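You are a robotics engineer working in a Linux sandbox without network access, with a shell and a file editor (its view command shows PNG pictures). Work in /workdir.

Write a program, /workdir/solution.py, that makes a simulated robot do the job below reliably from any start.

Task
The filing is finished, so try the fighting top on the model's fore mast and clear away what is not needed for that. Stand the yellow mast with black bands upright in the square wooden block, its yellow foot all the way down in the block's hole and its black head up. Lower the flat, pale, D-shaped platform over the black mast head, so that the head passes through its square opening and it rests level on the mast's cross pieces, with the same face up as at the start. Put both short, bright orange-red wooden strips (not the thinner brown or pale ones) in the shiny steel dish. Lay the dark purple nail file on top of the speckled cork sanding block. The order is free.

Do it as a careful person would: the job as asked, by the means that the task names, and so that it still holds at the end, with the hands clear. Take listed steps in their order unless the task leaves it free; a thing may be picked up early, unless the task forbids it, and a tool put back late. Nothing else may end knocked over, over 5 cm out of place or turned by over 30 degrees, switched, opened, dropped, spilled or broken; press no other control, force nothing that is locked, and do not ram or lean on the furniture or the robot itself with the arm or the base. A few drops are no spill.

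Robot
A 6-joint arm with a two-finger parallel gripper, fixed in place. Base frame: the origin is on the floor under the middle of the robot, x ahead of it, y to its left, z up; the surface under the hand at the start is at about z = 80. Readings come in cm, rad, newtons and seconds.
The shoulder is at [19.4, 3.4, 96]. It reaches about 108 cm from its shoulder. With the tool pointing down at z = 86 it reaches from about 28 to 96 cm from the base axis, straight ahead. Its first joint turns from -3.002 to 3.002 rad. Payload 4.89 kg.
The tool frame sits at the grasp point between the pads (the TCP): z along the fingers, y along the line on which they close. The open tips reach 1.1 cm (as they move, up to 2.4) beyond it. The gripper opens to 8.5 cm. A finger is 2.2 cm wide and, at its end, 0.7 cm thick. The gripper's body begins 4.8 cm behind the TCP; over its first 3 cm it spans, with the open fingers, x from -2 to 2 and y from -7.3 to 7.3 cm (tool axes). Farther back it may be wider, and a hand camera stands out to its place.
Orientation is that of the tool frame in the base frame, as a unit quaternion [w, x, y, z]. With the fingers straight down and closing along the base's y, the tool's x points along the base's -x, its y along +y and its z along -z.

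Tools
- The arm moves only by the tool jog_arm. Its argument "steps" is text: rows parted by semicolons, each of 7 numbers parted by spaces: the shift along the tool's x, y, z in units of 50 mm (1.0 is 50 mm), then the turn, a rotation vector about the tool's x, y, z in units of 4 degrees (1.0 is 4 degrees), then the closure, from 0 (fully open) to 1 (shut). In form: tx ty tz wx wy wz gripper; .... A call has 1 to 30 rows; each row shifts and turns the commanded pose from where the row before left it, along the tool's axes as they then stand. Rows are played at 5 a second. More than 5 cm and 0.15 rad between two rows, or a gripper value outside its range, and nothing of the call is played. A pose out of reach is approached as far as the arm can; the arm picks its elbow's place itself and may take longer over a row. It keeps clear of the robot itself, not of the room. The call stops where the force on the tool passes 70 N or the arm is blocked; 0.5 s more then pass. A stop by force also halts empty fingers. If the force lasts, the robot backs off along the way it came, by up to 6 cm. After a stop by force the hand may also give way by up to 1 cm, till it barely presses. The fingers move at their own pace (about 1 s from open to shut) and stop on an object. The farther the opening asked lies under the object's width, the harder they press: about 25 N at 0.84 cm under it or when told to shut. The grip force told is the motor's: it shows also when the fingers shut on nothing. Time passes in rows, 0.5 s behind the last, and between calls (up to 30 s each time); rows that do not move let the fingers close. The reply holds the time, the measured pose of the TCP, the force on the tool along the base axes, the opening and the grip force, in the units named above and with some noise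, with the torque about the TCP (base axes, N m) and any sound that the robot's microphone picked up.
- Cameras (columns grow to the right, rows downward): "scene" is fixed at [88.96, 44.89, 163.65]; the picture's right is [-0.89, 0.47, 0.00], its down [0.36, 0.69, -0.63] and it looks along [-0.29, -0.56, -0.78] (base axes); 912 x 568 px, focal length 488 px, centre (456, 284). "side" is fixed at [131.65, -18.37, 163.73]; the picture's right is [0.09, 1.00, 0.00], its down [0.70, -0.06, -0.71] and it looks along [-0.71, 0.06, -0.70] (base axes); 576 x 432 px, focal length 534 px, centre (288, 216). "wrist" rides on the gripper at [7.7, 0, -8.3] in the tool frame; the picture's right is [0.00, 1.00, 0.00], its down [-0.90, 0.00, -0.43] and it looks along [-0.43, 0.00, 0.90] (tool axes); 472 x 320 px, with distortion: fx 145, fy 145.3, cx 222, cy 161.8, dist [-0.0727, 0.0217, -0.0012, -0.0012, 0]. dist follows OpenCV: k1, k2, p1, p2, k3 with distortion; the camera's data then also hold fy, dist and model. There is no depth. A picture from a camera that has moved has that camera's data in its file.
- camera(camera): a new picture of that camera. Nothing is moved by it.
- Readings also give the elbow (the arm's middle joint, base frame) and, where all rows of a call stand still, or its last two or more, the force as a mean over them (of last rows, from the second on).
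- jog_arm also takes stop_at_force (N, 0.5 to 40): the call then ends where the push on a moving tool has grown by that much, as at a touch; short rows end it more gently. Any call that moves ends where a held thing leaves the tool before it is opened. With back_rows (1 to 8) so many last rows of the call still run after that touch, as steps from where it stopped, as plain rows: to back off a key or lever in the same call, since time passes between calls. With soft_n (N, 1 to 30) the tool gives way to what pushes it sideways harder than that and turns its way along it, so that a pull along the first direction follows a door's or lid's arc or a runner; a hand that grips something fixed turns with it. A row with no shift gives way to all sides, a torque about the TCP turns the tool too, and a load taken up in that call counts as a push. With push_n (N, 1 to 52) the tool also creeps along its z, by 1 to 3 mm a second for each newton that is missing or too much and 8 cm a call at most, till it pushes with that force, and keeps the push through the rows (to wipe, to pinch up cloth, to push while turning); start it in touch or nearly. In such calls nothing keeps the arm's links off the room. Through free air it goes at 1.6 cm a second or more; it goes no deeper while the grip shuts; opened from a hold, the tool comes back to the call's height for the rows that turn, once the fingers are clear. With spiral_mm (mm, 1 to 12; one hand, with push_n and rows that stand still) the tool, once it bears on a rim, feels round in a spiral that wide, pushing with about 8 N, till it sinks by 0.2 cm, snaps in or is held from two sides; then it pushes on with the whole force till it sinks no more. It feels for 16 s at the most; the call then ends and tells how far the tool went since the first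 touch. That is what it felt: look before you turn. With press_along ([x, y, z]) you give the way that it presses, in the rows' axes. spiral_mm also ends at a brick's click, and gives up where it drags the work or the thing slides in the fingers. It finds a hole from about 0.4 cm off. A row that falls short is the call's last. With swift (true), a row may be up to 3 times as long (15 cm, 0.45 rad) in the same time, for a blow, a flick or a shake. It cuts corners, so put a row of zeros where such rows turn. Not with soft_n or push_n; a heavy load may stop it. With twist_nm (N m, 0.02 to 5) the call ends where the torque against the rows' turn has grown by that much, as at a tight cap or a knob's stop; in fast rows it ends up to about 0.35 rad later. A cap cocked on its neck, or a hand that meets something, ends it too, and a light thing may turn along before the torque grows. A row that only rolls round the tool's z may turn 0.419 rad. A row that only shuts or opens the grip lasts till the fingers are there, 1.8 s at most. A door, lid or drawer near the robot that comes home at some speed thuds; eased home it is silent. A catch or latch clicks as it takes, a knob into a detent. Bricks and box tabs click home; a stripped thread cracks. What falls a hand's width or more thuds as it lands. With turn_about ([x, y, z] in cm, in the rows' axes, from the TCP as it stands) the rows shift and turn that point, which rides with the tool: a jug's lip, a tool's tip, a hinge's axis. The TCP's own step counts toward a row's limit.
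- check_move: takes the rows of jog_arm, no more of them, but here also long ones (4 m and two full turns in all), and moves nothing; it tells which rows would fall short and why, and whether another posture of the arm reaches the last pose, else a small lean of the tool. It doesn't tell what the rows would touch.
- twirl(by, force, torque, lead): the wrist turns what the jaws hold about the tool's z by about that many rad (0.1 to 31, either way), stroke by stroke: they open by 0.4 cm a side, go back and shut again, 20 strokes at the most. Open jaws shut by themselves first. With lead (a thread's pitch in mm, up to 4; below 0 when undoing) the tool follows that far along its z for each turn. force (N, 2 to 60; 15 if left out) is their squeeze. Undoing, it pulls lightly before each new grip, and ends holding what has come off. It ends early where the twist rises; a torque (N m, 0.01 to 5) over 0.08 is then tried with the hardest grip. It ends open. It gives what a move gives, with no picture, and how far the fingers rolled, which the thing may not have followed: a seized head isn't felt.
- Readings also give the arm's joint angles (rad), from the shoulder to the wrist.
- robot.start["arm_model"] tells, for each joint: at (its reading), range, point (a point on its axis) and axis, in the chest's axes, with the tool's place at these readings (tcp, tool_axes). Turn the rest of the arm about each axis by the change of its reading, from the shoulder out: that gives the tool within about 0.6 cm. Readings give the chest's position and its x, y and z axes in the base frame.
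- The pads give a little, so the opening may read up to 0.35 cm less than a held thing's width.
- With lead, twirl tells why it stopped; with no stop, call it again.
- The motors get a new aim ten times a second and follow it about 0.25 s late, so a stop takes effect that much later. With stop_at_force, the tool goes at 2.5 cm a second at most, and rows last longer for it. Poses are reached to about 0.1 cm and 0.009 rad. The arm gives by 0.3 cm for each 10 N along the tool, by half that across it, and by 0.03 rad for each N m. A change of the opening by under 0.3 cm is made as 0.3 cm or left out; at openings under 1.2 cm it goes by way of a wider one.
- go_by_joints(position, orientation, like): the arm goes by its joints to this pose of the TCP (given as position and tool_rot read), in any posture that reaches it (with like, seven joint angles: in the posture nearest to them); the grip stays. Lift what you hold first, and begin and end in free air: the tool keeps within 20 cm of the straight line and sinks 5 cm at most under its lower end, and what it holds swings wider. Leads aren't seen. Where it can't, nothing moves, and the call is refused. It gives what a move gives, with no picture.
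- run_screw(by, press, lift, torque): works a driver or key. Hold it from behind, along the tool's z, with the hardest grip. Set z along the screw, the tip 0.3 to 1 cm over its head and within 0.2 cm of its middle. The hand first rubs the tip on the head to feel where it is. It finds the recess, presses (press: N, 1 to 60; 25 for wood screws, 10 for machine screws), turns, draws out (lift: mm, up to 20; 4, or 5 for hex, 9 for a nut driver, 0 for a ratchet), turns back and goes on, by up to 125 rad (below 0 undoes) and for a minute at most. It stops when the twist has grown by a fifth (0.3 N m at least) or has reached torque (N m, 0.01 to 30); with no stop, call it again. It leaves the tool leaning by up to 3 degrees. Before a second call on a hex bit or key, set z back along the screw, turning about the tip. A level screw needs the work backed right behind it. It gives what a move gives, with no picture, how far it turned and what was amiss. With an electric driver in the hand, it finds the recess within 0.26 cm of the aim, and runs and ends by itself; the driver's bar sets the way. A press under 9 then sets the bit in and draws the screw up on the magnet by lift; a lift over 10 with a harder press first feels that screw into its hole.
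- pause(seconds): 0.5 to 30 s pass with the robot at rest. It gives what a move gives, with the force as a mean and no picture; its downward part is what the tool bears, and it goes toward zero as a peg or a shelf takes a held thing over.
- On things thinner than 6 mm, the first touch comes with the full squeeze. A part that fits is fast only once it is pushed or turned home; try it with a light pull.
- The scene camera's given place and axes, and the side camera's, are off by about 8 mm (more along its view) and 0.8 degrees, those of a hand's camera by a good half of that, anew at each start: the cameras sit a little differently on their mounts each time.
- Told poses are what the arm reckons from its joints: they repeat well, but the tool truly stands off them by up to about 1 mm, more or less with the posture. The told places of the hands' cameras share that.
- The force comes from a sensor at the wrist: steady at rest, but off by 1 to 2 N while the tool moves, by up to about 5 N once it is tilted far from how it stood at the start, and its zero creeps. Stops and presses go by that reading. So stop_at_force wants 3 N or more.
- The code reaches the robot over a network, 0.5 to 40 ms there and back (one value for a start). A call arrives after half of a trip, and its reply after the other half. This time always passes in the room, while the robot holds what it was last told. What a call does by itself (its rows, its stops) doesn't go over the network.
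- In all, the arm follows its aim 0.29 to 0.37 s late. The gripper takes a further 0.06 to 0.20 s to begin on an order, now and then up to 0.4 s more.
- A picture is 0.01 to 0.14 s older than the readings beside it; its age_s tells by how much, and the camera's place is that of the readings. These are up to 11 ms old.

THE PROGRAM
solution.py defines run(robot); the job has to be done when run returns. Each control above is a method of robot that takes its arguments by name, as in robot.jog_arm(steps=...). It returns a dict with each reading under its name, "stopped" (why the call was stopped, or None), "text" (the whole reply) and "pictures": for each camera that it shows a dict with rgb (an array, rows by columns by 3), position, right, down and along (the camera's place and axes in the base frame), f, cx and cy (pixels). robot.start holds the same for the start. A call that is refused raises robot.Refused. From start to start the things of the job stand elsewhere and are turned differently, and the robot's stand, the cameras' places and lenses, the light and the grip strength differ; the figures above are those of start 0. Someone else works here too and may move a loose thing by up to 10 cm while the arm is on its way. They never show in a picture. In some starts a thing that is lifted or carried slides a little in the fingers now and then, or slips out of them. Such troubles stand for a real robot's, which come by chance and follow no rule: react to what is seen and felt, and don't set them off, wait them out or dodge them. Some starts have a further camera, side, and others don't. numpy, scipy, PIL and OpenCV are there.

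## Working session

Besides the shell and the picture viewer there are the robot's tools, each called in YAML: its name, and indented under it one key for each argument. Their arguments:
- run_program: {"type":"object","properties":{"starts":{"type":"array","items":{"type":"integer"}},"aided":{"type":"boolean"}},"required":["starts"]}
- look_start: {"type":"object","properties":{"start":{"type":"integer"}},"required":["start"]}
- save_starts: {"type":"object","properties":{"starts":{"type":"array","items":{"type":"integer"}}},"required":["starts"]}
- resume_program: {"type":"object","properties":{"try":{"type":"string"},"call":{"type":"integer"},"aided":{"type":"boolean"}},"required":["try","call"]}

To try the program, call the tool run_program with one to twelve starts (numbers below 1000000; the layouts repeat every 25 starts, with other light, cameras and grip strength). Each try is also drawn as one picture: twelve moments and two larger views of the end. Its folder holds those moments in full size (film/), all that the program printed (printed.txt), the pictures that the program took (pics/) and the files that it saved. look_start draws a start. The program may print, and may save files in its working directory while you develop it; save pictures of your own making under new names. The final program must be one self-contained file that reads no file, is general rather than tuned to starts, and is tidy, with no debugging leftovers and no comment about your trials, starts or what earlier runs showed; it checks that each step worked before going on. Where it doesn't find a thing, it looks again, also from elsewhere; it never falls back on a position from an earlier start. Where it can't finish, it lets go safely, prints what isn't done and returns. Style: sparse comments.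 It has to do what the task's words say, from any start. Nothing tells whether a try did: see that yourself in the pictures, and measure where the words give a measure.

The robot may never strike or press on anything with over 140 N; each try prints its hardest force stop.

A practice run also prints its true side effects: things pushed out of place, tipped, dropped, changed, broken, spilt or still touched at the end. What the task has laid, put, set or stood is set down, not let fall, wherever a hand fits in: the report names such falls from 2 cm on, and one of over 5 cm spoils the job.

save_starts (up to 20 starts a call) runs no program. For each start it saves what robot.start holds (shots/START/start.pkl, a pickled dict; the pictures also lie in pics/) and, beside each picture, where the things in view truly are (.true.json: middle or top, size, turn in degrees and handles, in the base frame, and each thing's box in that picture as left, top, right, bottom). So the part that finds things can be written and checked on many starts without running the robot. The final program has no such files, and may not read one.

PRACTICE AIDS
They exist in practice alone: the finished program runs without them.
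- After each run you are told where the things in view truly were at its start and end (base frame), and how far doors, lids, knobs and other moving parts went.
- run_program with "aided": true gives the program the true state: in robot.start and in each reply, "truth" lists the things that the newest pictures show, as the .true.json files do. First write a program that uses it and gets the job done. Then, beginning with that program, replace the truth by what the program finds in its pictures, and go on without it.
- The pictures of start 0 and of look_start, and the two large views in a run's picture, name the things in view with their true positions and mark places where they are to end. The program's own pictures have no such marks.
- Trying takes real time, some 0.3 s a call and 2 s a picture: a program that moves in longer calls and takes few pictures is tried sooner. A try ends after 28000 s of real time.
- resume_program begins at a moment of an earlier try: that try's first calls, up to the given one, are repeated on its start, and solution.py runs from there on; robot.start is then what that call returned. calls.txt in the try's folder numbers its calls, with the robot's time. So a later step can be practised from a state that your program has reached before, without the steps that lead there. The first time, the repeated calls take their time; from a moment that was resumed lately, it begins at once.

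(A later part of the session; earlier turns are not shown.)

```bash
cd /workdir && wc -l src/*.py && cat build.sh && cat src/a_head.py src/b_arm.py
```

```text
  107 src/a_head.py
  240 src/b_arm.py
  460 src/c_see.py
  252 src/d_scout.py
  564 src/e_job.py
 1623 total
#!/bin/sh
cd /workdir
if [ "$1" = final ]; then cat src/[a-z]_*.py > solution.py; else (cat src/[a-z]_*.py; echo; echo "CHAOS=${1:-None}; SEED=${2:-0}"; cat dev.py) > solution.py; fi
python3 -m py_compile solution.py && wc -l solution.py
"""Clear the strips and the nail file away, stand the fore mast in its block and fit the fighting top.

Lengths are in cm and angles in rad, in the base frame unless a name says otherwise.
"""
import itertools
from collections import namedtuple
from contextlib import suppress

import cv2
import numpy as np
from scipy.ndimage import gaussian_filter, map_coordinates
from scipy.optimize import least_squares
from scipy.spatial.transform import Rotation

UP = np.array([0.0, 0.0, 1.0])

JAW = 8.5
TIP_REACH = ([0.0, 1.3, 2.6, 4.3, 6.0, 7.3, 8.5], [2.40, 2.41, 2.38, 2.21, 1.87, 1.52, 1.09])
PAD_HALF = 1.1
FINGER = 0.7
POST = -1.87  # the first joint's angle at which the arm comes to the post on its stand
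CRUISE = 7.5
HOVER = 2.5
ROOM = 3.0
PRELOAD = 0.12

BENCH = 80.0
WOOD = np.array([0.26, -0.33, 5.0])
MAT = (59, 45)
MAT_THICK = 0.3
STRIP = (5.4, 0.5)
FILE = (17.8, 1.9)
TOP = (5.7, 7.4)
CORK = (11.0, 6.2, 3.0)
DISH = (5.15, 2.9)
DISH_FLOOR = 1.0
BLOCK = (7.6, 4.2)
HOLE = (1.18, 3.4)
MAST_LENGTH = 29.5
MAST_RADIUS = 0.54
MAST_BANDS = 6.2 + 2.4 * np.arange(7)
MAST_TREES = 24.2
MAST_GRIP = 7.4
MAST_TILT = np.radians(4.9)
MAST_ANGLE = np.pi / 4


class Trouble(Exception):
    """A step did not work; it may be tried again."""


class Blocked(Trouble):
    """The arm has no clear way to a pose, and has not moved."""


class Missing(Trouble):
    """A thing was not found anywhere."""


class Dropped(Trouble):
    """What was carried left the fingers near a place."""

    def __init__(self, place):
        super().__init__("it slipped out of the fingers")
        self.place = place


def rot(v):
    return cv2.Rodrigues(np.asarray(v, float))[0]


def rotvec(R):
    return Rotation.from_matrix(R).as_rotvec()


def unit(v):
    return np.asarray(v, float) / np.linalg.norm(v)


def heading(yaw):
    return np.array([np.cos(yaw), np.sin(yaw), 0.0])


def bearing(v):
    return np.arctan2(v[1], v[0])


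def wrap(angle, period=2 * np.pi):
    return (angle + period / 2) % period - period / 2


def at_height(p, z):
    return np.array([p[0], p[1], z], float)


def apart(a, b):
    return np.hypot(a[0] - b[0], a[1] - b[1])


def facing(yaw, pitch=0.0):
    """Fingers down with the camera toward yaw, then swung toward the camera's side by pitch."""
    return np.c_[heading(yaw), heading(yaw - np.pi / 2), -UP] @ rot([0, pitch, 0])


def tip_reach(width):
    return float(np.interp(width, *TIP_REACH))


class Model:
    """Kinematics and a capsule outline of the arm."""

    def __init__(self, start):
        model = start["arm_model"]
        origin = np.array(start["chest position"], float)
        self.used = [i for i, axis in enumerate(model["axis"]) if np.linalg.norm(axis) > 0.5]
        self.zero, self.limits, points, self.axes = (
            np.array(model[key], float)[self.used] for key in ("at", "range", "point", "axis"))
        self.limits[0, 0] = max(self.limits[0, 0], POST)
        self.points = points + origin
        self.tcp = np.array(model["tcp"], float) + origin
        self.tool = Rotation.from_matrix(np.array(model["tool_axes"], float).T).as_matrix()
        self.base = self.points[0]

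    def forward(self, q):
        R, t, points, axes = np.eye(3), np.zeros(3), [], []
        for point, axis, angle in zip(self.points, self.axes, q - self.zero):
            points.append(R @ point + t)
            axes.append(R @ axis)
            turn = rot(axis * angle)
            t, R = t + R @ (point - turn @ point), R @ turn
        return R @ self.tcp + t, R @ self.tool, np.array(points), np.array(axes)

    def inverse(self, p, R, q):
        """Joint angles for a pose, followed on from q; None where they'd pass a limit."""
        for _ in range(25):
            here, turn, points, axes = self.forward(q)
            error = np.r_[p - here, 30 * cv2.Rodrigues(R @ turn.T)[0].ravel()]
            if error @ error < 4e-4:
                margin = np.array([0.05, 0.05, 0.15, 0.05, 0.05, 0.08])
                inside = np.all(q > self.limits[:, 0] + margin) and np.all(q < self.limits[:, 1] - 0.06)
                return q if inside and abs(np.sin(q[4])) > 0.25 else None
            J = np.r_[np.cross(axes, here - points).T, 30 * axes.T]
            step = np.linalg.solve(J.T @ J + 0.3 * np.eye(6), J.T @ error)
            q = q + step * min(1.0, 0.4 / np.abs(step).max())
        return None

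    def links(self, q):
        """The arm's links as capsules: (end, end, radius)."""
        _, _, P, A = self.forward(q)
        elbow = P[2] + A[1] * ((P[1] - P[2]) @ A[1])
        return [(P[0] - 18 * UP, P[0], 8.0), (P[0], P[1], 7.0), (P[1], elbow, 5.5), (elbow, P[2], 6.0),
                (P[2], P[3], 4.0), (P[3] - 1.5 * A[3], P[4], 4.2), (P[4] + 1.5 * A[4], P[4] - 10 * A[4], 4.2)]


def hand_at(p, R, width):
    """The hand's body, camera, knuckles and fingers as capsules."""
    y = width / 2 + 0.6
    hand = [((0, 0, -25.5), (0, 0, -9), 4.2), ((0, 0, -12), (7.7, 0, -9.5), 2.8),
            ((0, -5.2, -5), (0, 5.2, -5), 2.2), ((0, y, -3), (0, y, 1.1), 1.3), ((0, -y, -3), (0, -y, 1.1), 1.3)]
    return [(p + R @ a, p + R @ b, r) for a, b, r in hand]


def gap(points, capsules):
    """The least distance between points and capsules."""
    a, b, r = (np.array(part)[:, None] for part in zip(*capsules))
    along = np.clip(((points - a) * (b - a)).sum(-1) / ((b - a) ** 2).sum(-1), 0, 1)
    return (np.linalg.norm(points - a - along[..., None] * (b - a), axis=-1) - r).min()


class Arm:
    """Moves the tool. (p, R) is the commanded pose, (true_p, true_R) the measured one."""

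    def __init__(self, robot):
        self.robot = robot
        self.model = Model(robot.start)
        self.closure = 0.0
        self.load = None
        self.gripped = 0.0
        self.obstacle = None
        self.machines = None
        self.read(robot.start)
        self.p, self.R = self.true_p, self.true_R

    def read(self, reply):
        self.true_p = np.array(reply["position"], float)
        self.true_R = Rotation.from_quat(np.roll(reply["tool_rot"], -1)).as_matrix()
        self.q = np.array(reply["joint angles"], float)[self.model.used]
        self.width = reply["grip_width"]
        self.force = np.array(reply["contact_force"], float)

    def split(self, p, R):
        """A tool orientation as a lean and a yaw; the yaw is counted so that the wrist stays in range."""
        axis = np.cross(-UP, R[:, 2])
        lean = axis * np.arccos(np.clip(-R[2, 2], -1, 1)) / max(np.linalg.norm(axis), 1e-9)
        out = p - 24 * R[:, 2] - self.model.base
        middle = bearing(out) - np.arcsin(min(1, 13.3 / np.hypot(*out[:2]))) + np.pi
        return lean, middle + wrap(bearing(rot(-lean) @ R[:, 0]) - middle)

    def line(self, start, end, step=4.0, ease=False):
        """Poses from start (left out) to end."""
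        (lean0, yaw0), (lean1, yaw1) = self.split(*start), self.split(*end)
        turn = np.hypot(np.linalg.norm(lean1 - lean0), yaw1 - yaw0)
        count = max(1, int(np.ceil(max(np.linalg.norm(end[0] - start[0]) / step, turn / 0.12))))
        shares = np.ones(count)
        if ease and count > 1:
            shares = np.r_[0.35, 0.7, np.ones(count - 2), 0.7, 0.35]
        return [(start[0] + t * (end[0] - start[0]), rot(lean0 + t * (lean1 - lean0)) @ facing(yaw0 + t * (yaw1 - yaw0)))
                for t in np.cumsum(shares) / shares.sum()]

    def posture(self, p, R):
        out = p - self.model.base
        q1 = bearing(out) - np.arcsin(min(1, 13.3 / np.hypot(*out[:2])))
        return self.model.inverse(p, R, np.array([q1, 0.4, 1.6, 2.0, np.pi / 2, q1 + np.pi - self.split(p, R)[1]]))

    def room(self, p, R, q=None, obstacle=None):
        """How far arm, hand and load keep from each other, the machines and the standing mast; -inf out of reach."""
        q = self.posture(p, R) if q is None else q
        if q is None:
            return -np.inf
        obstacle = self.obstacle if obstacle is None else obstacle
        links, hand = self.model.links(q), hand_at(p, R, JAW)
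        room = gap(np.array([hand[1][1], p]), links[:5]) - 3
        if self.load is not None:
            load = p + self.load.points @ R.T
            room = min(room, gap(load, links))
            hand += [(point, point + 0.01, 0.5) for point in load]
        return min([room] + [gap(points, links + hand) - 0.5 for points in (obstacle, self.machines) if points is not None])

    def hang(self, R):
        """How far the hand and its load reach below the TCP."""
        points = [(PAD_HALF, 0, 2.4), (-PAD_HALF, 0, 2.4), (10.5, 0, -7.5)]
        points = np.array(points if self.load is None else points + list(self.load.points))
        return -(points @ R[2]).min()

    def within_reach(self, p, R):
        inward = unit(at_height(self.model.base - p, 0))
        spots = (p + inward * shift for shift in (0, 1, 2, 3.5, 5, 7, 10, 14, 18, -2, -4))
        return next((spot for spot in spots if self.posture(spot, R) is not None), p)

    def routes(self, p, R):
        """Ways to a pose as lists of corners: up, across and down, the low ones first."""
        start = (self.p, self.R)
        low = BENCH + CRUISE + max(self.hang(turn) for _, turn in [start] + self.line(start, (p, R), 50))
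        heights = [low, low + 8, low + 16]
        if self.obstacle is not None:
            heights.append(low - BENCH - CRUISE + self.obstacle[:, 2].max() + 4)
        for swing, height in itertools.product((0, 0.35, -0.35), heights):
            if swing and self.obstacle is None:
                return
            corners = []
            for spot, turn in (start, (p, R)):
                raised = at_height(spot, max(spot[2], height))
                if spot[2] < low - 3:
                    corners.append((at_height(spot, spot[2] + 2.5), turn))
                corners.append((self.within_reach(raised, turn), turn))
                if spot is p and spot[2] < low - 3:
                    corners[-2:] = corners[:-3:-1]
                if spot is not p and swing:
                    aside = self.model.base + rot(swing * UP) @ (at_height(raised, height) - self.model.base)
                    corners.append((self.within_reach(aside, turn), turn))
            yield corners + [(p, R)]

    def travel(self, p, R):
        """Go to a pose by the first way on which everything keeps clear."""
        best, most = None, -np.inf
        wanted = min(ROOM, self.room(self.p, self.R, self.q) - 0.2, self.room(p, R) - 0.2)
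        for corners in self.routes(p, R):
            poses, q, room = [], self.q, np.inf
            for corner in corners:
                last = poses[-1] if poses else (self.p, self.R)
                if np.linalg.norm(corner[0] - last[0]) > 0.01 or np.abs(corner[1] - last[1]).max() > 1e-3:
                    poses += self.line(last, corner, ease=True)
            for pose in poses:
                q = self.model.inverse(*pose, q)
                room = -np.inf if q is None else min(room, self.room(*pose, q))
                if room <= most:
                    break
            if room > most:
                best, most = poses, room
            if most >= wanted:
                break
        if best is None or most < min(1.0, wanted):
            raise Blocked("no clear way for the arm")
        self.play(best + [(p, R)])

    def reach(self, poses):
        """Go to the first of the poses that has room and a clear way; returns its number."""
        for number, (p, R) in enumerate(poses):
            if self.room(p, R) >= ROOM:
                with suppress(Blocked):
                    self.travel(p, R)
                    return number
        raise Blocked("no room for the arm")

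    def play(self, poses, guard=None):
        """Run through the poses, one a row. Returns True where the guard ended it at a touch."""
        for first in range(0, len(poses), 30):
            part, rows, (p, R) = poses[first:first + 30], [], (self.p, self.R)
            for next_p, next_R in part:
                row = np.r_[R.T @ (next_p - p) / 5, np.degrees(rotvec(R.T @ next_R)) / 4, self.closure]
                rows.append(" ".join(f"{value:.6f}" for value in row))
                p, R = next_p, next_R
            options = {"stop_at_force": guard} if guard else {}
            reply = self.robot.jog_arm(steps="; ".join(rows), **options)
            self.read(reply)
            why = reply["stopped"]
            emptied = "left the tool" in (why or "")
            lost = self.load is not None and (emptied or self.width < 0.55 * self.gripped)
            if why and guard and "as was asked" in why and not lost:
                way = unit(p - self.p)
                self.p, self.R = self.p + way * ((self.true_p - self.p) @ way), R
                return True
            astray = max(np.linalg.norm(self.true_p - p), 20 * np.linalg.norm(rotvec(R.T @ self.true_R)))
            settled = first + 30 >= len(poses) and np.linalg.norm(self.force) < 4
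            if not why and (astray > 2.5 or "out of reach" in reply["text"]):
                why = "it fell short"
            self.p, self.R = (self.true_p, self.true_R) if why or (astray > 0.4 and settled) else (p, R)
            if lost:
                self.load = None
                row = np.argmin([np.linalg.norm(spot - self.true_p) for spot, _ in part])
                raise Dropped(part[max(row - 2, 0)][0])
            if emptied:
                return self.move(*poses[-1], guard=guard)
            if why or np.linalg.norm(self.force) > 15:
                raise Trouble(f"the arm was stopped ({why})")
        return False

    def move(self, p, R=None, step=3.0, guard=None):
        """A straight move."""
        end = (np.asarray(p, float), self.R if R is None else R)
        return self.play(self.line((self.p, self.R), end, step, ease=not guard) + [end], guard)

    def lower(self, z, guard=3.0, slow=0.8):
        """Go straight down to z, gently over the last part. Returns True at a touch."""
        if self.p[2] > z + slow + 0.2 and self.move(at_height(self.p, z + slow), step=0.4, guard=guard + 1):
            return True
        return self.move(at_height(self.p, z), step=0.1, guard=guard)

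    def open_to(self, width):
        self.closure = float(np.clip(1 - width / JAW, 0, 1))
        self.load = None
        self.play([(self.p, self.R)])

    def shut(self):
        self.closure = 1.0
        self.play([(self.p, self.R)] * 2)
```

```bash
cd /workdir && cat src/c_see.py
```

```text
def ramp(x, zero, one):
    return np.clip((x - zero) / (one - zero), 0, 1)


def band(x, low, high, soft):
    return ramp(x, low - soft, low) * ramp(x, high + soft, high)


def blur(image, sigma):
    return cv2.GaussianBlur(image, (0, 0), sigma)


def speckle(light):
    """Fine contrast that has no direction, unlike wood grain and edges."""
    light = blur(light, 0.6)
    gx, gy = (cv2.Sobel(light - blur(light, 2.0), cv2.CV_32F, dx, 1 - dx) / 8 for dx in (1, 0))
    xx, yy, xy = (blur(product, 2.0) for product in (gx * gx, gy * gy, gx * gy))
    return np.sqrt(np.maximum((xx + yy) / 2 - np.hypot((xx - yy) / 2, xy), 0))


def ridges(image, size, shape=cv2.MORPH_ELLIPSE):
    """How far what is narrower than size, in pixels, stands out from its surroundings."""
    return cv2.morphologyEx(blur(image, 0.8), cv2.MORPH_TOPHAT, cv2.getStructuringElement(shape, (size, size)))


def pinkness(view):
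    """Hardly changed by shade and glare; made up for where red is clipped and where the mat's green bleeds in."""
    bleed = ramp(blur(view.cue("green"), 2.5), 0, 0.15) * ramp(view.blue, 0.05, 0.1)
    return view.red + view.blue + np.maximum(0.12 * ramp(view.rgb[..., 0], 248, 254), 0.07 * bleed)


# How well each pixel fits a material, 0 to 1. Colours are log ratios, counted from the bench's wood.
CUES = {
    "wood": lambda v: band(v.red, -0.05, 0.09, 0.05) * band(v.blue, -0.08, 0.05, 0.04) * ramp(v.light, -1.2, -0.9),
    "green": lambda v: ramp(v.red, -0.28, -0.42) * ramp(v.blue, 0.34, 0.27),
    "bare": lambda v: np.maximum(v.cue("wood"), v.cue("green")),
    "red": lambda v: ramp(v.red, 0.08, 0.27) * band(v.blue, -0.08, 0.16, 0.08),
    "purple": lambda v: ramp(np.minimum(v.red + 0.25, v.blue - 0.33), 0.04, 0.14),
    "yellow": lambda v: ramp(v.blue, -0.05, -0.14) * band(v.red, -0.08, 0.09, 0.06),
    "pale": lambda v: (band(pinkness(v), 0.088, 0.25, 0.04) * band(v.blue, 0.04, 0.18, 0.04) * ramp(v.light, -1.1, -0.8)
                       * ramp(ridges(pinkness(v), 35, cv2.MORPH_RECT), 0.025, 0.058)),
    "sliver": lambda v: (ramp(ridges(v.light + v.blue, 9), 0.04, 0.12) * ramp(ridges(v.red + v.blue, 17), 0.015, 0.04)
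                         * ramp(v.red + v.blue, -0.1, -0.02)),
    "strip": lambda v: np.maximum(v.cue("red"), v.cue("sliver")),
    "steel": lambda v: np.maximum(band(v.blue, 0.14, 0.31, 0.07) * band(v.red, -0.25, -0.02, 0.07),
                                  ramp(v.rgb.min(-1), 215, 235)),
    "dish": lambda v: np.maximum(v.cue("steel"), v.cue("red")),
    "dark": lambda v: ramp(v.light, -0.5, -1.2),
    "black": lambda v: ramp(v.light, -0.25, -0.55) * ramp(v.blue, 0.08, 0.2) * ramp(v.red, -0.44, -0.34),
    "cork": lambda v: (ramp(speckle(v.light), 0.003, 0.009) * band(blur(v.blue, 1.5), -0.13, -0.045, 0.04)
                       * band(blur(v.red, 1.5), -0.02, 0.08, 0.04)),
}


class View:
    """A picture and its camera. fix corrects the camera's told place and axes, in its own frame."""

    def __init__(self, picture, fix=np.zeros(6), wood=WOOD, hand=None):
        self.rgb = np.asarray(picture["rgb"], np.float32)
        self.told_p = np.array(picture["position"], float)
        self.told_R = Rotation.from_matrix(np.c_[picture["right"], picture["down"], picture["along"]]).as_matrix()
        self.focal = np.array([picture["f"], picture.get("fy", picture["f"])])
        self.middle = np.array([picture["cx"], picture["cy"]]) - 0.5
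        self.dist = np.array(picture.get("dist", np.zeros(5)), float)
        self.hand = hand
        self.develop(fix, wood)

    def place(self, fix):
        self.p, self.R = self.told_p + self.told_R @ fix[:3], self.told_R @ rot(fix[3:])

    def develop(self, fix, wood):
        self.place(fix)
        self.wood = wood
        red, green, blue = cv2.split(np.log(self.rgb + 8))
        self.red, self.blue = blur(red - green, 0.6) - float(wood[0]), blur(blue - green, 0.6) - float(wood[1])
        self.light = green - float(wood[2])
        self.cues = {}
        self.clear = np.pad(np.ones(np.subtract(green.shape, 4), np.float32), 2)
        if self.hand is not None:
            self.mask_hand(*self.hand)

    def mask_hand(self, p, R, width):
        tip, y = tip_reach(width), width / 2
        joint = min(y + 3.0, 6.9)
        parts = ([(1.15, y, tip), (1.15, y + 0.8, tip), (1.3, y, tip - 4.0), (1.3, y + 1.7, tip - 3.4)],
                 [(1.5, y, tip - 4.0), (1.6, joint - 1.4, tip - 3.7), (1.6, joint + 0.4, tip - 5.6),
                  (2.0, 0.6, -8.5), (2.0, 5.5, -8.5)],
                 [(1.4, -3.2, -4.8), (1.4, 3.2, -4.8), (2.0, -3.2, -8.0), (2.0, 3.2, -8.0)])
        for part, side in itertools.product(parts, (1, -1)):
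            self.hide(p + np.concatenate([np.multiply(part, (front, side, 1)) for front in (1, -1)]) @ R.T)

    def hide(self, corners, margin=1):
        hull = cv2.convexHull(np.round(self.pixel(corners)).astype(np.int32))
        cv2.fillConvexPoly(self.clear, hull, 0)
        cv2.polylines(self.clear, [hull], True, 0, 2 * margin)

    def cue(self, name):
        if name not in self.cues:
            how, _, rest = name.partition(" ")
            image = CUES[name](self) if not rest else 1 - self.cue(rest) if how == "not" else blur(self.cue(rest), 1.3)
            self.cues[name] = image.astype(np.float32)
        return self.cues[name]

    def distort(self, x, y):
        k1, k2, p1, p2, k3 = self.dist
        r = x * x + y * y
        gain = 1 + r * (k1 + r * (k2 + r * k3))
        return x * gain + 2 * p1 * x * y + p2 * (r + 2 * x * x), y * gain + p1 * (r + 2 * y * y) + 2 * p2 * x * y

    def pixel(self, points):
        q = (points - self.p) @ self.R
        flat = np.clip(q[..., :2] / np.maximum(q[..., 2:], 1e-3), -3, 3)
        return np.stack(self.distort(flat[..., 0], flat[..., 1]), -1) * self.focal + self.middle

    def on_plane(self, pixels, z):
        wanted = (pixels - self.middle) / self.focal
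        flat = wanted.copy()
        for _ in range(12):
            flat += 0.9 * (wanted - np.stack(self.distort(flat[..., 0], flat[..., 1]), -1))
        rays = np.concatenate([flat, np.ones_like(flat[..., :1])], -1) @ self.R.T
        return self.p + rays * (z - self.p[2]) / rays[..., 2:]

    def sample(self, image, points):
        """The image's values at points in the room, and whether the camera sees those points."""
        where = np.moveaxis(self.pixel(points), -1, 0)[::-1]
        return map_coordinates(image, where, order=1), map_coordinates(self.clear, where, order=0)


def grid(centre, half, pitch, yaw=0.0):
    """Points on a level plane, as rows (y) by columns (x)."""
    x, y = (pitch * np.arange(-round(h / pitch), round(h / pitch) + 1) for h in np.broadcast_to(half, 2))
    return centre + x[None, :, None] * heading(yaw) + y[:, None, None] * heading(yaw + np.pi / 2)


def chart(views, cue, points, unseen=0.0):
    """A cue at the points, taken mostly from the nearest camera that sees each."""
    total, weights = 1e-9 * unseen, 1e-9
    for view in views:
        value, seen = view.sample(view.cue(cue), points)
        weight = seen * (30 / np.linalg.norm(points - view.p, axis=-1)) ** 6
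        total, weights = total + weight * value, weights + weight
    return (total / weights).astype(np.float32)


def patch(x0, x1, y0, y1, nx, ny, z=0.0):
    return np.array([(x, y, z) for x in np.linspace(x0, x1, nx) for y in np.linspace(y0, y1, ny)])


def arc(radius, count=32, start=0.0, span=2 * np.pi):
    return np.array([radius * heading(start + span * k / count) for k in range(count)])


def bar(cue, length, width, inset, outset, sharp_ends=True):
    """A rectangle of one material with something else on each of its sides."""
    x, y, count = length / 2, width / 2, int(2 * length)
    left, middle, right = np.array_split(patch(inset - x, x - inset, inset - y, y - inset, count, 2 + int(width)), 3)
    sides = [patch(inset - x, x - inset, s * (y + outset), s * (y + outset), count, 1) for s in (1, -1)]
    ends = [patch(s * (x + outset), s * (x + outset + 0.4), -y / 2, y / 2, 2, 4) for s in (1, -1)]
    ends = ends if sharp_ends else [np.concatenate(sides + ends)]
    return [(cue, points) for points in (middle, left, right)] + [("not " + cue, points) for points in sides + ends]


def top_outline(grow):
    """The platform's edge: straight toward +x, rounded toward -x."""
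    x, y = TOP[0] / 2 + grow, TOP[1] / 2 + grow
    angles = np.linspace(-1.45, 1.45, 22)
    bow = np.c_[-0.3 - (x - 0.3) * np.cos(angles) ** 0.6, y * np.sign(angles) * np.abs(np.sin(angles)) ** 0.8, 0 * angles]
    return np.concatenate([bow, patch(0, x - 0.3, -y, y, 5, 2), patch(x, x, -y, y, 1, 14)])


def top_opening(grow):
    x, y = 1.42 + grow, 1.55 + grow
    return np.concatenate([patch(-x, x, -y, y, 6, 2), patch(-x, x, 0.8, 1.2, 2, 2), patch(-x, x, -1.2, -0.8, 2, 2)]) + (0.07, 0, 0)


def along_mast(stations, across, tilt=MAST_TILT):
    """Points on a lying mast, counted from its foot, in a frame at its grip with x toward the foot."""
    return np.array([((MAST_GRIP - s) * np.cos(tilt), y, (s - MAST_GRIP) * np.sin(tilt))
                     for s in stations for y in across])


class Shape:
    """Materials expected at points of a thing's own frame, whose origin is rise above what it lies on."""

    def __init__(self, rise, period, pitch, parts, enough, middle=0.0):
        self.rise, self.period, self.pitch, self.parts, self.enough = rise, period, pitch, parts, enough
        self.radius = max(np.linalg.norm(points, axis=1).max() for _, points in parts)
        self.span = np.abs(np.concatenate([points for _, points in parts]))[:, :2].max(0)
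        self.middle = middle
        self.level_parts = [(cue, points) for cue, points in parts if abs(points[:, 2].mean()) < 1]

    def rate(self, view, poses, how="", unseen=0.5):
        """For each pose (x, y, z, yaw, slope), how well each part matches."""
        (cos, level), (sin, rise) = (f(poses[:, 3:].T[..., None]) for f in (np.cos, np.sin))
        marks = []
        for cue, points in self.parts:
            x, y, z = points.T
            x, z = level * x - rise * z, rise * x + level * z
            room = poses[:, None, :3] + np.stack([cos * x - sin * y, sin * x + cos * y, z], -1)
            value, seen = view.sample(view.cue(how + cue), room)
            marks.append(((value * seen).sum(1) + unseen * 0.04 * len(points)) / (seen.sum(1) + 0.04 * len(points)))
        return np.array(marks)

    def refine(self, view, rough, unseen=0.3, loose=False):
        """The best fit near a rough one; parts out of sight score as unseen. A loose thing may be propped up."""
        pose, turn = np.array([*rough.p, rough.yaw, rough.slope]), bool(self.period) / self.radius
        ray = (view.p - rough.p) / (view.p - rough.p)[2]
        ways = [(1, 0, 0, 0, 0), (0, 1, 0, 0, 0), (0, 0, 0, turn, 0)] + loose * [(*2 * ray, 0, 0), (0, 0, 0, 0, 2 * turn)]
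        moves = np.array(list(itertools.product((0, -1, 1), repeat=len(ways)))) @ ways
        for step in np.repeat((0.3, 0.15, 0.07, 0.03), 4):
            poses = pose + step * moves
            pose = poses[self.blend(self.rate(view, poses, "soft "), self.parts).argmax()]
        return Thing(pose[:3], pose[3], self.rate(view, pose[None], "", unseen).min(), pose[4])

    def gauge(self, thing, first, second):
        """A long thing seen in a first picture, at the height and slope at which it also fits a second."""
        rises = np.array(list(itertools.product(np.arange(-0.15, 7, 0.15), repeat=2)))
        a, b = (first.on_plane(first.pixel(thing.p + along * thing.axes()[:, 0]), BENCH + self.rise + rise[:, None])
                for along, rise in zip((-8, 8), rises.T))
        x, y, z = (b - a).T
        poses = np.c_[(a + b) / 2, np.arctan2(y, x), np.arctan2(z, np.hypot(x, y))]
        best = poses[(self.blend(self.rate(second, poses, "soft "), self.parts) - 0.005 * rises.sum(1)).argmax()]
        return self.refine(second, Thing(best[:3], best[3], 0, best[4]), 0.9)

    @staticmethod
    def blend(marks, parts):
        return np.exp(np.average(np.log(marks + 0.05), 0, [len(points) ** 0.5 for _, points in parts]))

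    def search(self, views, centre, reach, z, count, allowed=lambda points: True):
        """The best few poses within reach of a centre, as Things."""
        rim = int(self.radius / self.pitch) + 2
        points = grid(at_height(centre, z), reach + rim * self.pitch, self.pitch)
        charts = {cue: chart(views, cue, points, 0.4) for cue in {cue for cue, _ in self.level_parts}}
        cue, own = self.parts[0]
        spread = max(self.pitch, np.linalg.norm(own, axis=1).min()) / self.pitch
        near = cv2.dilate(np.uint8(charts[cue] > 0.3), np.ones((2 * int(spread) + 1,) * 2))
        rows, columns = np.nonzero(near * allowed(points) * (np.linalg.norm(points - at_height(centre, z), axis=-1) < reach))
        flat = rows * points.shape[1] + columns
        best, yaws = np.zeros(len(flat)), np.zeros(len(flat))
        for yaw in np.arange(0, self.period or 1e-3, 2 * self.pitch / self.radius):
            marks, live = [], np.arange(len(flat))
            for cue, own in self.level_parts:
                shifts = np.round(own @ rot(yaw * UP).T / self.pitch).astype(int) @ (1, points.shape[1], 0)
                marks.append(charts[cue].ravel()[flat[live, None] + shifts].mean(1))
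                keep = marks[-1] > 0.2
                marks, live = [mark[keep] for mark in marks], live[keep]
            if len(live):
                score = np.sqrt(self.blend(np.array(marks), self.level_parts) * np.min(marks, 0))
                better = score > best[live]
                best[live[better]], yaws[live[better]] = score[better], yaw
        spots, found = points[rows, columns], []
        while len(found) < count and best.any():
            k = best.argmax()
            found.append(Thing(spots[k], yaws[k], best[k]))
            best[self.covers(found[-1], spots)] = 0
        return found

    def covers(self, thing, points):
        return np.all(np.abs((points - thing.p) @ rot(thing.yaw * UP))[..., :2] < self.span, -1)

    def settle(self, view, rough, **how):
        """The best fit near a rough one, or near its half turn."""
        turned = Thing(rough.p + 2 * self.middle * heading(rough.yaw), rough.yaw + np.pi, 0)
        fits = [self.refine(view, thing, **how) for thing in ([rough, turned] if self.period > np.pi else [rough])]
        return max(fits, key=lambda fit: fit.score)

    def find(self, view, centre, reach, z, count=3, **how):
        """The sure matches in one picture, the best first."""
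        fits = [self.settle(view, rough, **how) for rough in self.search([view], centre, reach, z, count)]
        sure = []
        for fit in sorted(fits, key=lambda fit: -fit.score):
            if fit.score > self.enough and not any(self.covers(other, fit.p) for other in sure):
                sure.append(fit)
        return sure


class Thing(namedtuple("Thing", "p yaw score slope", defaults=[0.0])):
    def axes(self):
        return rot(self.yaw * UP) @ rot([0, -self.slope, 0])


SHAPES = {
    "strip": Shape(0.2, np.pi, 0.2, bar("red", *STRIP, 0.19, 0.26), 0.6),
    "pale strip": Shape(0.25, np.pi, 0.2, bar("sliver", STRIP[0] - 0.2, 0.3, 0.12, 0.45), 0.69),
    "file": Shape(0.2, np.pi, 0.35, bar("purple", *FILE, 0.3, 0.25, False), 0.5),
    "laid file": Shape(CORK[2] + 0.2, np.pi, 0.35, bar("purple", *FILE, 0.3, 0.25, False)
                       + [("cork", np.concatenate([patch(-3, 3, s * 1.8, s * 2.4, 9, 3) for s in (1, -1)]))], 0.55),
    "cork": Shape(CORK[2], np.pi, 0.5, bar("cork", *CORK[:2], 0.25, 0.8), 0.62),
    "top": Shape(0.2, 2 * np.pi, 0.3, [
        ("pale", top_outline(-0.25)), ("pale", top_opening(0.25)),
        ("not pale", top_opening(-0.25)), ("not pale", top_outline(0.25))], 0.6),
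    "dish": Shape(DISH[1], 0, 0.4, [("steel", np.concatenate([arc(3.6, 20), arc(2.3, 12), arc(1.0, 6)]))]
                  + [("dish", arc(DISH[0] - 0.4, 10, k * np.pi / 4, np.pi / 2)) for k in range(8)]
                  + [("not steel", arc(DISH[0] + 0.45, 48)), ("bare", arc(DISH[0] + 1.2))], 0.66),
    "block": Shape(BLOCK[1], 0, 0.2, [("dark", arc(0.35, 8))] + [
        ("wood", np.concatenate([arc(r, 5, k * np.pi / 2, np.pi / 2) for r in (1.3, 2.2, 3.2)])) for k in range(4)], 0.7),
    "mast": Shape(MAST_RADIUS + MAST_GRIP * np.sin(MAST_TILT), 2 * np.pi, 0.35, [
        ("yellow", along_mast(np.r_[0.4, 1.4, 2.6, MAST_BANDS[0] + 1.2 + 2.4 * np.arange(-1, 7)], (-0.3, 0.3))),
        ("not yellow", along_mast(np.arange(1, 22, 1.5), (-0.85, 0.85))),
        ("not yellow", along_mast((-0.5, -0.8), (-0.3, 0.3))),
        ("black", along_mast(np.arange(26.6, 29, 0.4), (-0.15, 0.15)))], 0.62, MAST_GRIP - MAST_TREES / 2),
    "head": Shape(BLOCK[1] - HOLE[1] + MAST_LENGTH - 0.5, 0, 0.15, [
        ("black", arc(0.3, 8)), ("not black", arc(0.85, 16)), ("not black", arc(1.4, 16))], 0.8),
}


def count_strips(view, dish):
    """How many strips lie in the dish: by their red area, and one by one where they show a pale side."""
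    floor = at_height(dish.p, BENCH + DISH_FLOOR + 0.3)
    points = grid(floor, DISH[0], 0.1)
    points = points[np.linalg.norm(points - floor, axis=-1) < DISH[0] - 1.05]
    redness = view.rgb[..., 0] - np.exp(view.wood[0] - 0.12) * view.rgb[..., 1]
    redness = view.sample(redness * (view.cue("red") > 0.05), points)[0]
    area = (redness > max(np.percentile(redness, 99) / 2, 5)).sum() * 0.1 ** 2 / (STRIP[0] * STRIP[1])
    return int(area > 0.5) + int(area > 1.6) + len(SHAPES["pale strip"].find(view, floor, 3.4, floor[2]))


def strip_on_rim(view, dish):
    """The direction in which a strip sticks out over the dish's rim, or None."""
    ring = arc(DISH[0] - 0.15, 120)
    red = chart([view], "red", dish.p + ring)
    return unit(ring[red.argmax()]) if red.max() > 0.7 else None


def rim_shows(view, top):
    """Whether the platform has the face up that bears a reddish rim round its bow."""
    rim, deck = (view.sample(view.red - view.blue, top.p + top_outline(-inset)[:32] @ top.axes().T)[0] for inset in (0.3, 0.8))
    return np.median(rim - deck) > 0.015


def find_mat(views, centre):
    """The rectangle of the mat's size that holds the most green; its y axis points toward the centre."""
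    best = Thing(centre, 0.0, 0.0)
    for yaw in np.radians(np.arange(0, 180, 2)):
        points = grid(at_height(centre, BENCH + MAT_THICK), 130, 1.0, yaw)
        share = cv2.blur(chart(views, "green", points, 0.3), MAT)
        if share.max() > best.score:
            best = Thing(points.reshape(-1, 3)[share.argmax()], yaw, share.max())
    return best._replace(yaw=best.yaw + np.pi * ((centre - best.p) @ heading(best.yaw + np.pi / 2) < 0))


def patch_shifts(first, second, half, slack, least):
    """Where square patches of one chart lie in another: (row, column) and shift (x, y), in cells."""
    (a, a_seen), (b, b_seen) = first, second
    rim = half + slack
    for row, column in itertools.product(range(rim, len(a) - rim, half), repeat=2):
        small, large = (np.s_[row - r:row + r + 1, column - r:column + r + 1] for r in (half, rim))
        if not (a_seen[small].all() and b_seen[small].all()):
            continue
        match = cv2.matchTemplate(b[large], a[small], cv2.TM_CCOEFF_NORMED)
        _, peak, _, (x, y) = cv2.minMaxLoc(match)
        if peak < least or not (0 < x < 2 * slack and 0 < y < 2 * slack):
            continue
        m = match[y - 1:y + 2, x - 1:x + 2]
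        skew = (m[0, 2] + m[2, 0] - m[0, 0] - m[2, 2]) / 4
        curve = np.array([[2 * peak - m[1, 0] - m[1, 2], skew], [skew, 2 * peak - m[0, 1] - m[2, 1]]])
        flat, sharp = np.linalg.eigvalsh(curve)
        if flat > 0.2 * sharp:
            slope = np.array([m[1, 2] - m[1, 0], m[2, 1] - m[0, 1]]) / 2
            yield (row, column), np.subtract((x, y), slack) + np.linalg.solve(curve, slope)


def calibrate(views, centre):
    """The hand camera's error of place and aim, from making its pictures of the mat agree; and the misfit left."""
    fix, misfit = np.zeros(6), np.inf
    for lines, half, slack, pitch in ((0, 4, 2.0, 0.2), (0, 3, 0.8, 0.1), (1, 2, 0.35, 0.07), (1, 2, 0.25, 0.07)):
        points, charts = grid(centre, 24, pitch), []
        for view in views:
            view.develop(fix, view.wood)
            view.clear = cv2.erode(view.clear, np.ones((7, 7) if fix.any() else (21, 21)))
            image, seen = view.sample(view.light - blur(view.light, 3) if lines else view.red, points)
            seen = (seen > 0) & (np.linalg.norm(points - view.p, axis=-1) < (30 if lines else 45))
            if lines:
                seen &= view.sample(blur(view.red, 1), points)[0] < -0.33
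            charts.append((image, seen))
        pairs = []
        for i, j in itertools.combinations(range(len(views)), 2):
            found = list(patch_shifts(charts[i], charts[j], int(half / pitch), int(slack / pitch), 0.5 if lines else 0.8))
            if found:
                here = np.array([points[cell] for cell, _ in found])
                there = here + pitch * np.array([(*shift, 0) for _, shift in found])
                pairs.append((views[i], views[i].pixel(here), views[j], views[j].pixel(there)))
        if sum(len(pair[1]) for pair in pairs) < 12:
            return fix, np.inf

        def errors(trial):
            for view in views:
                view.place(trial)
            gaps = [(a.on_plane(at_a, centre[2]) - b.on_plane(at_b, centre[2]))[:, :2].ravel() for a, at_a, b, at_b in pairs]
            return np.concatenate(gaps + [0.05 * trial[:3], 3 * trial[3:]])

        fit = least_squares(errors, fix, loss="soft_l1", f_scale=0.04 if lines else 0.1, x_scale=[1] * 3 + [0.02] * 3)
        fix, misfit = fit.x, np.median(np.abs(fit.fun))
    return fix, misfit


def edge(view, points, normal, low, high, rising=True):
    """How far along the normal from a row of points the picture steps from dark to bright, and by how much."""
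    offsets = np.arange(low - 0.25, high + 0.25, 0.01)
    where = np.moveaxis(view.pixel(points + offsets[:, None, None] * normal), -1, 0)[::-1]
    profile = map_coordinates(view.rgb[..., 1], where, order=3).mean(1)
    slope = gaussian_filter(profile, 4, order=1) * (1 if rising else -1)
    peak = 25 + slope[25:-25].argmax()
    near = np.s_[peak - 25:peak + 26]
    weight = np.maximum(slope[near] - 0.35 * slope[peak], 1e-9)
    return np.average(offsets[near], weights=weight), slope[near].sum() / profile[near].max()


def row(middle, way, half, count=9):
    return middle + np.linspace(-half, half, count)[:, None] * way


def square_block(view, block):
    """The block with its yaw, from its clearest top edge, and with the middle of its hole, from the hole's edges."""
    yaws = np.radians(np.arange(0, 360, 1.5))
    sides = np.array([row(block.p + BLOCK[0] / 2 * heading(yaw), heading(yaw + np.pi / 2), 3.2, 17) for yaw in yaws])
    out = np.array([heading(yaw) for yaw in yaws])[:, None]
    step = view.sample(view.light, sides - 0.25 * out)[0] - view.sample(view.light, sides + 0.25 * out)[0]
    contrast = (np.abs(step.mean(1)) - step.std(1) / 2).clip(0).reshape(4, -1)
    best = contrast.sum(0).argmax()
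    side = contrast[:, best].argmax() * contrast.shape[1] + best
    yaw, rising = yaws[side], step[side].mean() < 0
    for _ in range(2):
        out, along = heading(yaw), heading(yaw + np.pi / 2)
        right, left = (edge(view, row(block.p + BLOCK[0] / 2 * out + s * along, along, 1.2), out, -0.4, 0.4, rising)[0]
                       for s in (-2.0, 2.0))
        yaw += np.arctan2(right - left, 4.0)
    p = block.p
    for way in [heading(yaw + k * np.pi / 2) for k in (0, 1, 0, 1)]:
        ahead, behind = (edge(view, row(p, np.cross(UP, way), 0.3), s * way, 0.25, 0.95)[0] for s in (1, -1))
        p = p + way * (ahead - behind) / 2
    return Thing(p, yaw, block.score)


def band_shift(view, foot, axis, bands=MAST_BANDS):
    """How far the mast's black bands stand toward the head from where they are expected, and how clear they are."""
    shifts = np.arange(-1.15, 1.15, 0.02)
    side = unit(np.cross(axis, view.p - foot))
    front = foot + MAST_RADIUS * np.cross(side, axis)
    stations = shifts[:, None, None, None] + np.reshape(bands, (-1, 1, 1)) + np.array([-0.4, 0, 0.4])[:, None]
    light = view.sample(view.light, front + stations[..., None] * axis + np.array([-0.15, 0.15])[:, None] * side)[0].mean(-1)
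    depth = (np.minimum(light[..., 0], light[..., 2]) - light[..., 1]).clip(-0.1, 0.6).mean(1)
    depth = gaussian_filter(depth, 3)
    return shifts[depth.argmax()], depth.max()


def foot_on_block(view, guess, yaw, limit):
    """The middle of the mast's foot as it stands on the block, less than limit ahead of the guess."""
    ahead, left = heading(yaw), heading(yaw + np.pi / 2)
    foot = guess + ahead * edge(view, row(guess + MAST_RADIUS * ahead, left, 0.25), ahead, -2.6, limit)[0]
    for reach in (0.45, 0.25):
        face = row(foot + MAST_RADIUS * ahead + 1.2 * UP, UP, 0.5)
        (plus, _), (minus, _) = (edge(view, face, s * left, MAST_RADIUS - reach, MAST_RADIUS + reach) for s in (1, -1))
        foot = foot + left * (plus - minus) / 2
    front, contrast = edge(view, row(foot + MAST_RADIUS * ahead, left, 0.3), ahead, -0.3, 0.3)
    if contrast < 0.15 or not 0.9 < plus + minus < 1.45:
        raise Trouble("the mast's foot can't be made out")
    return foot + front * ahead
```

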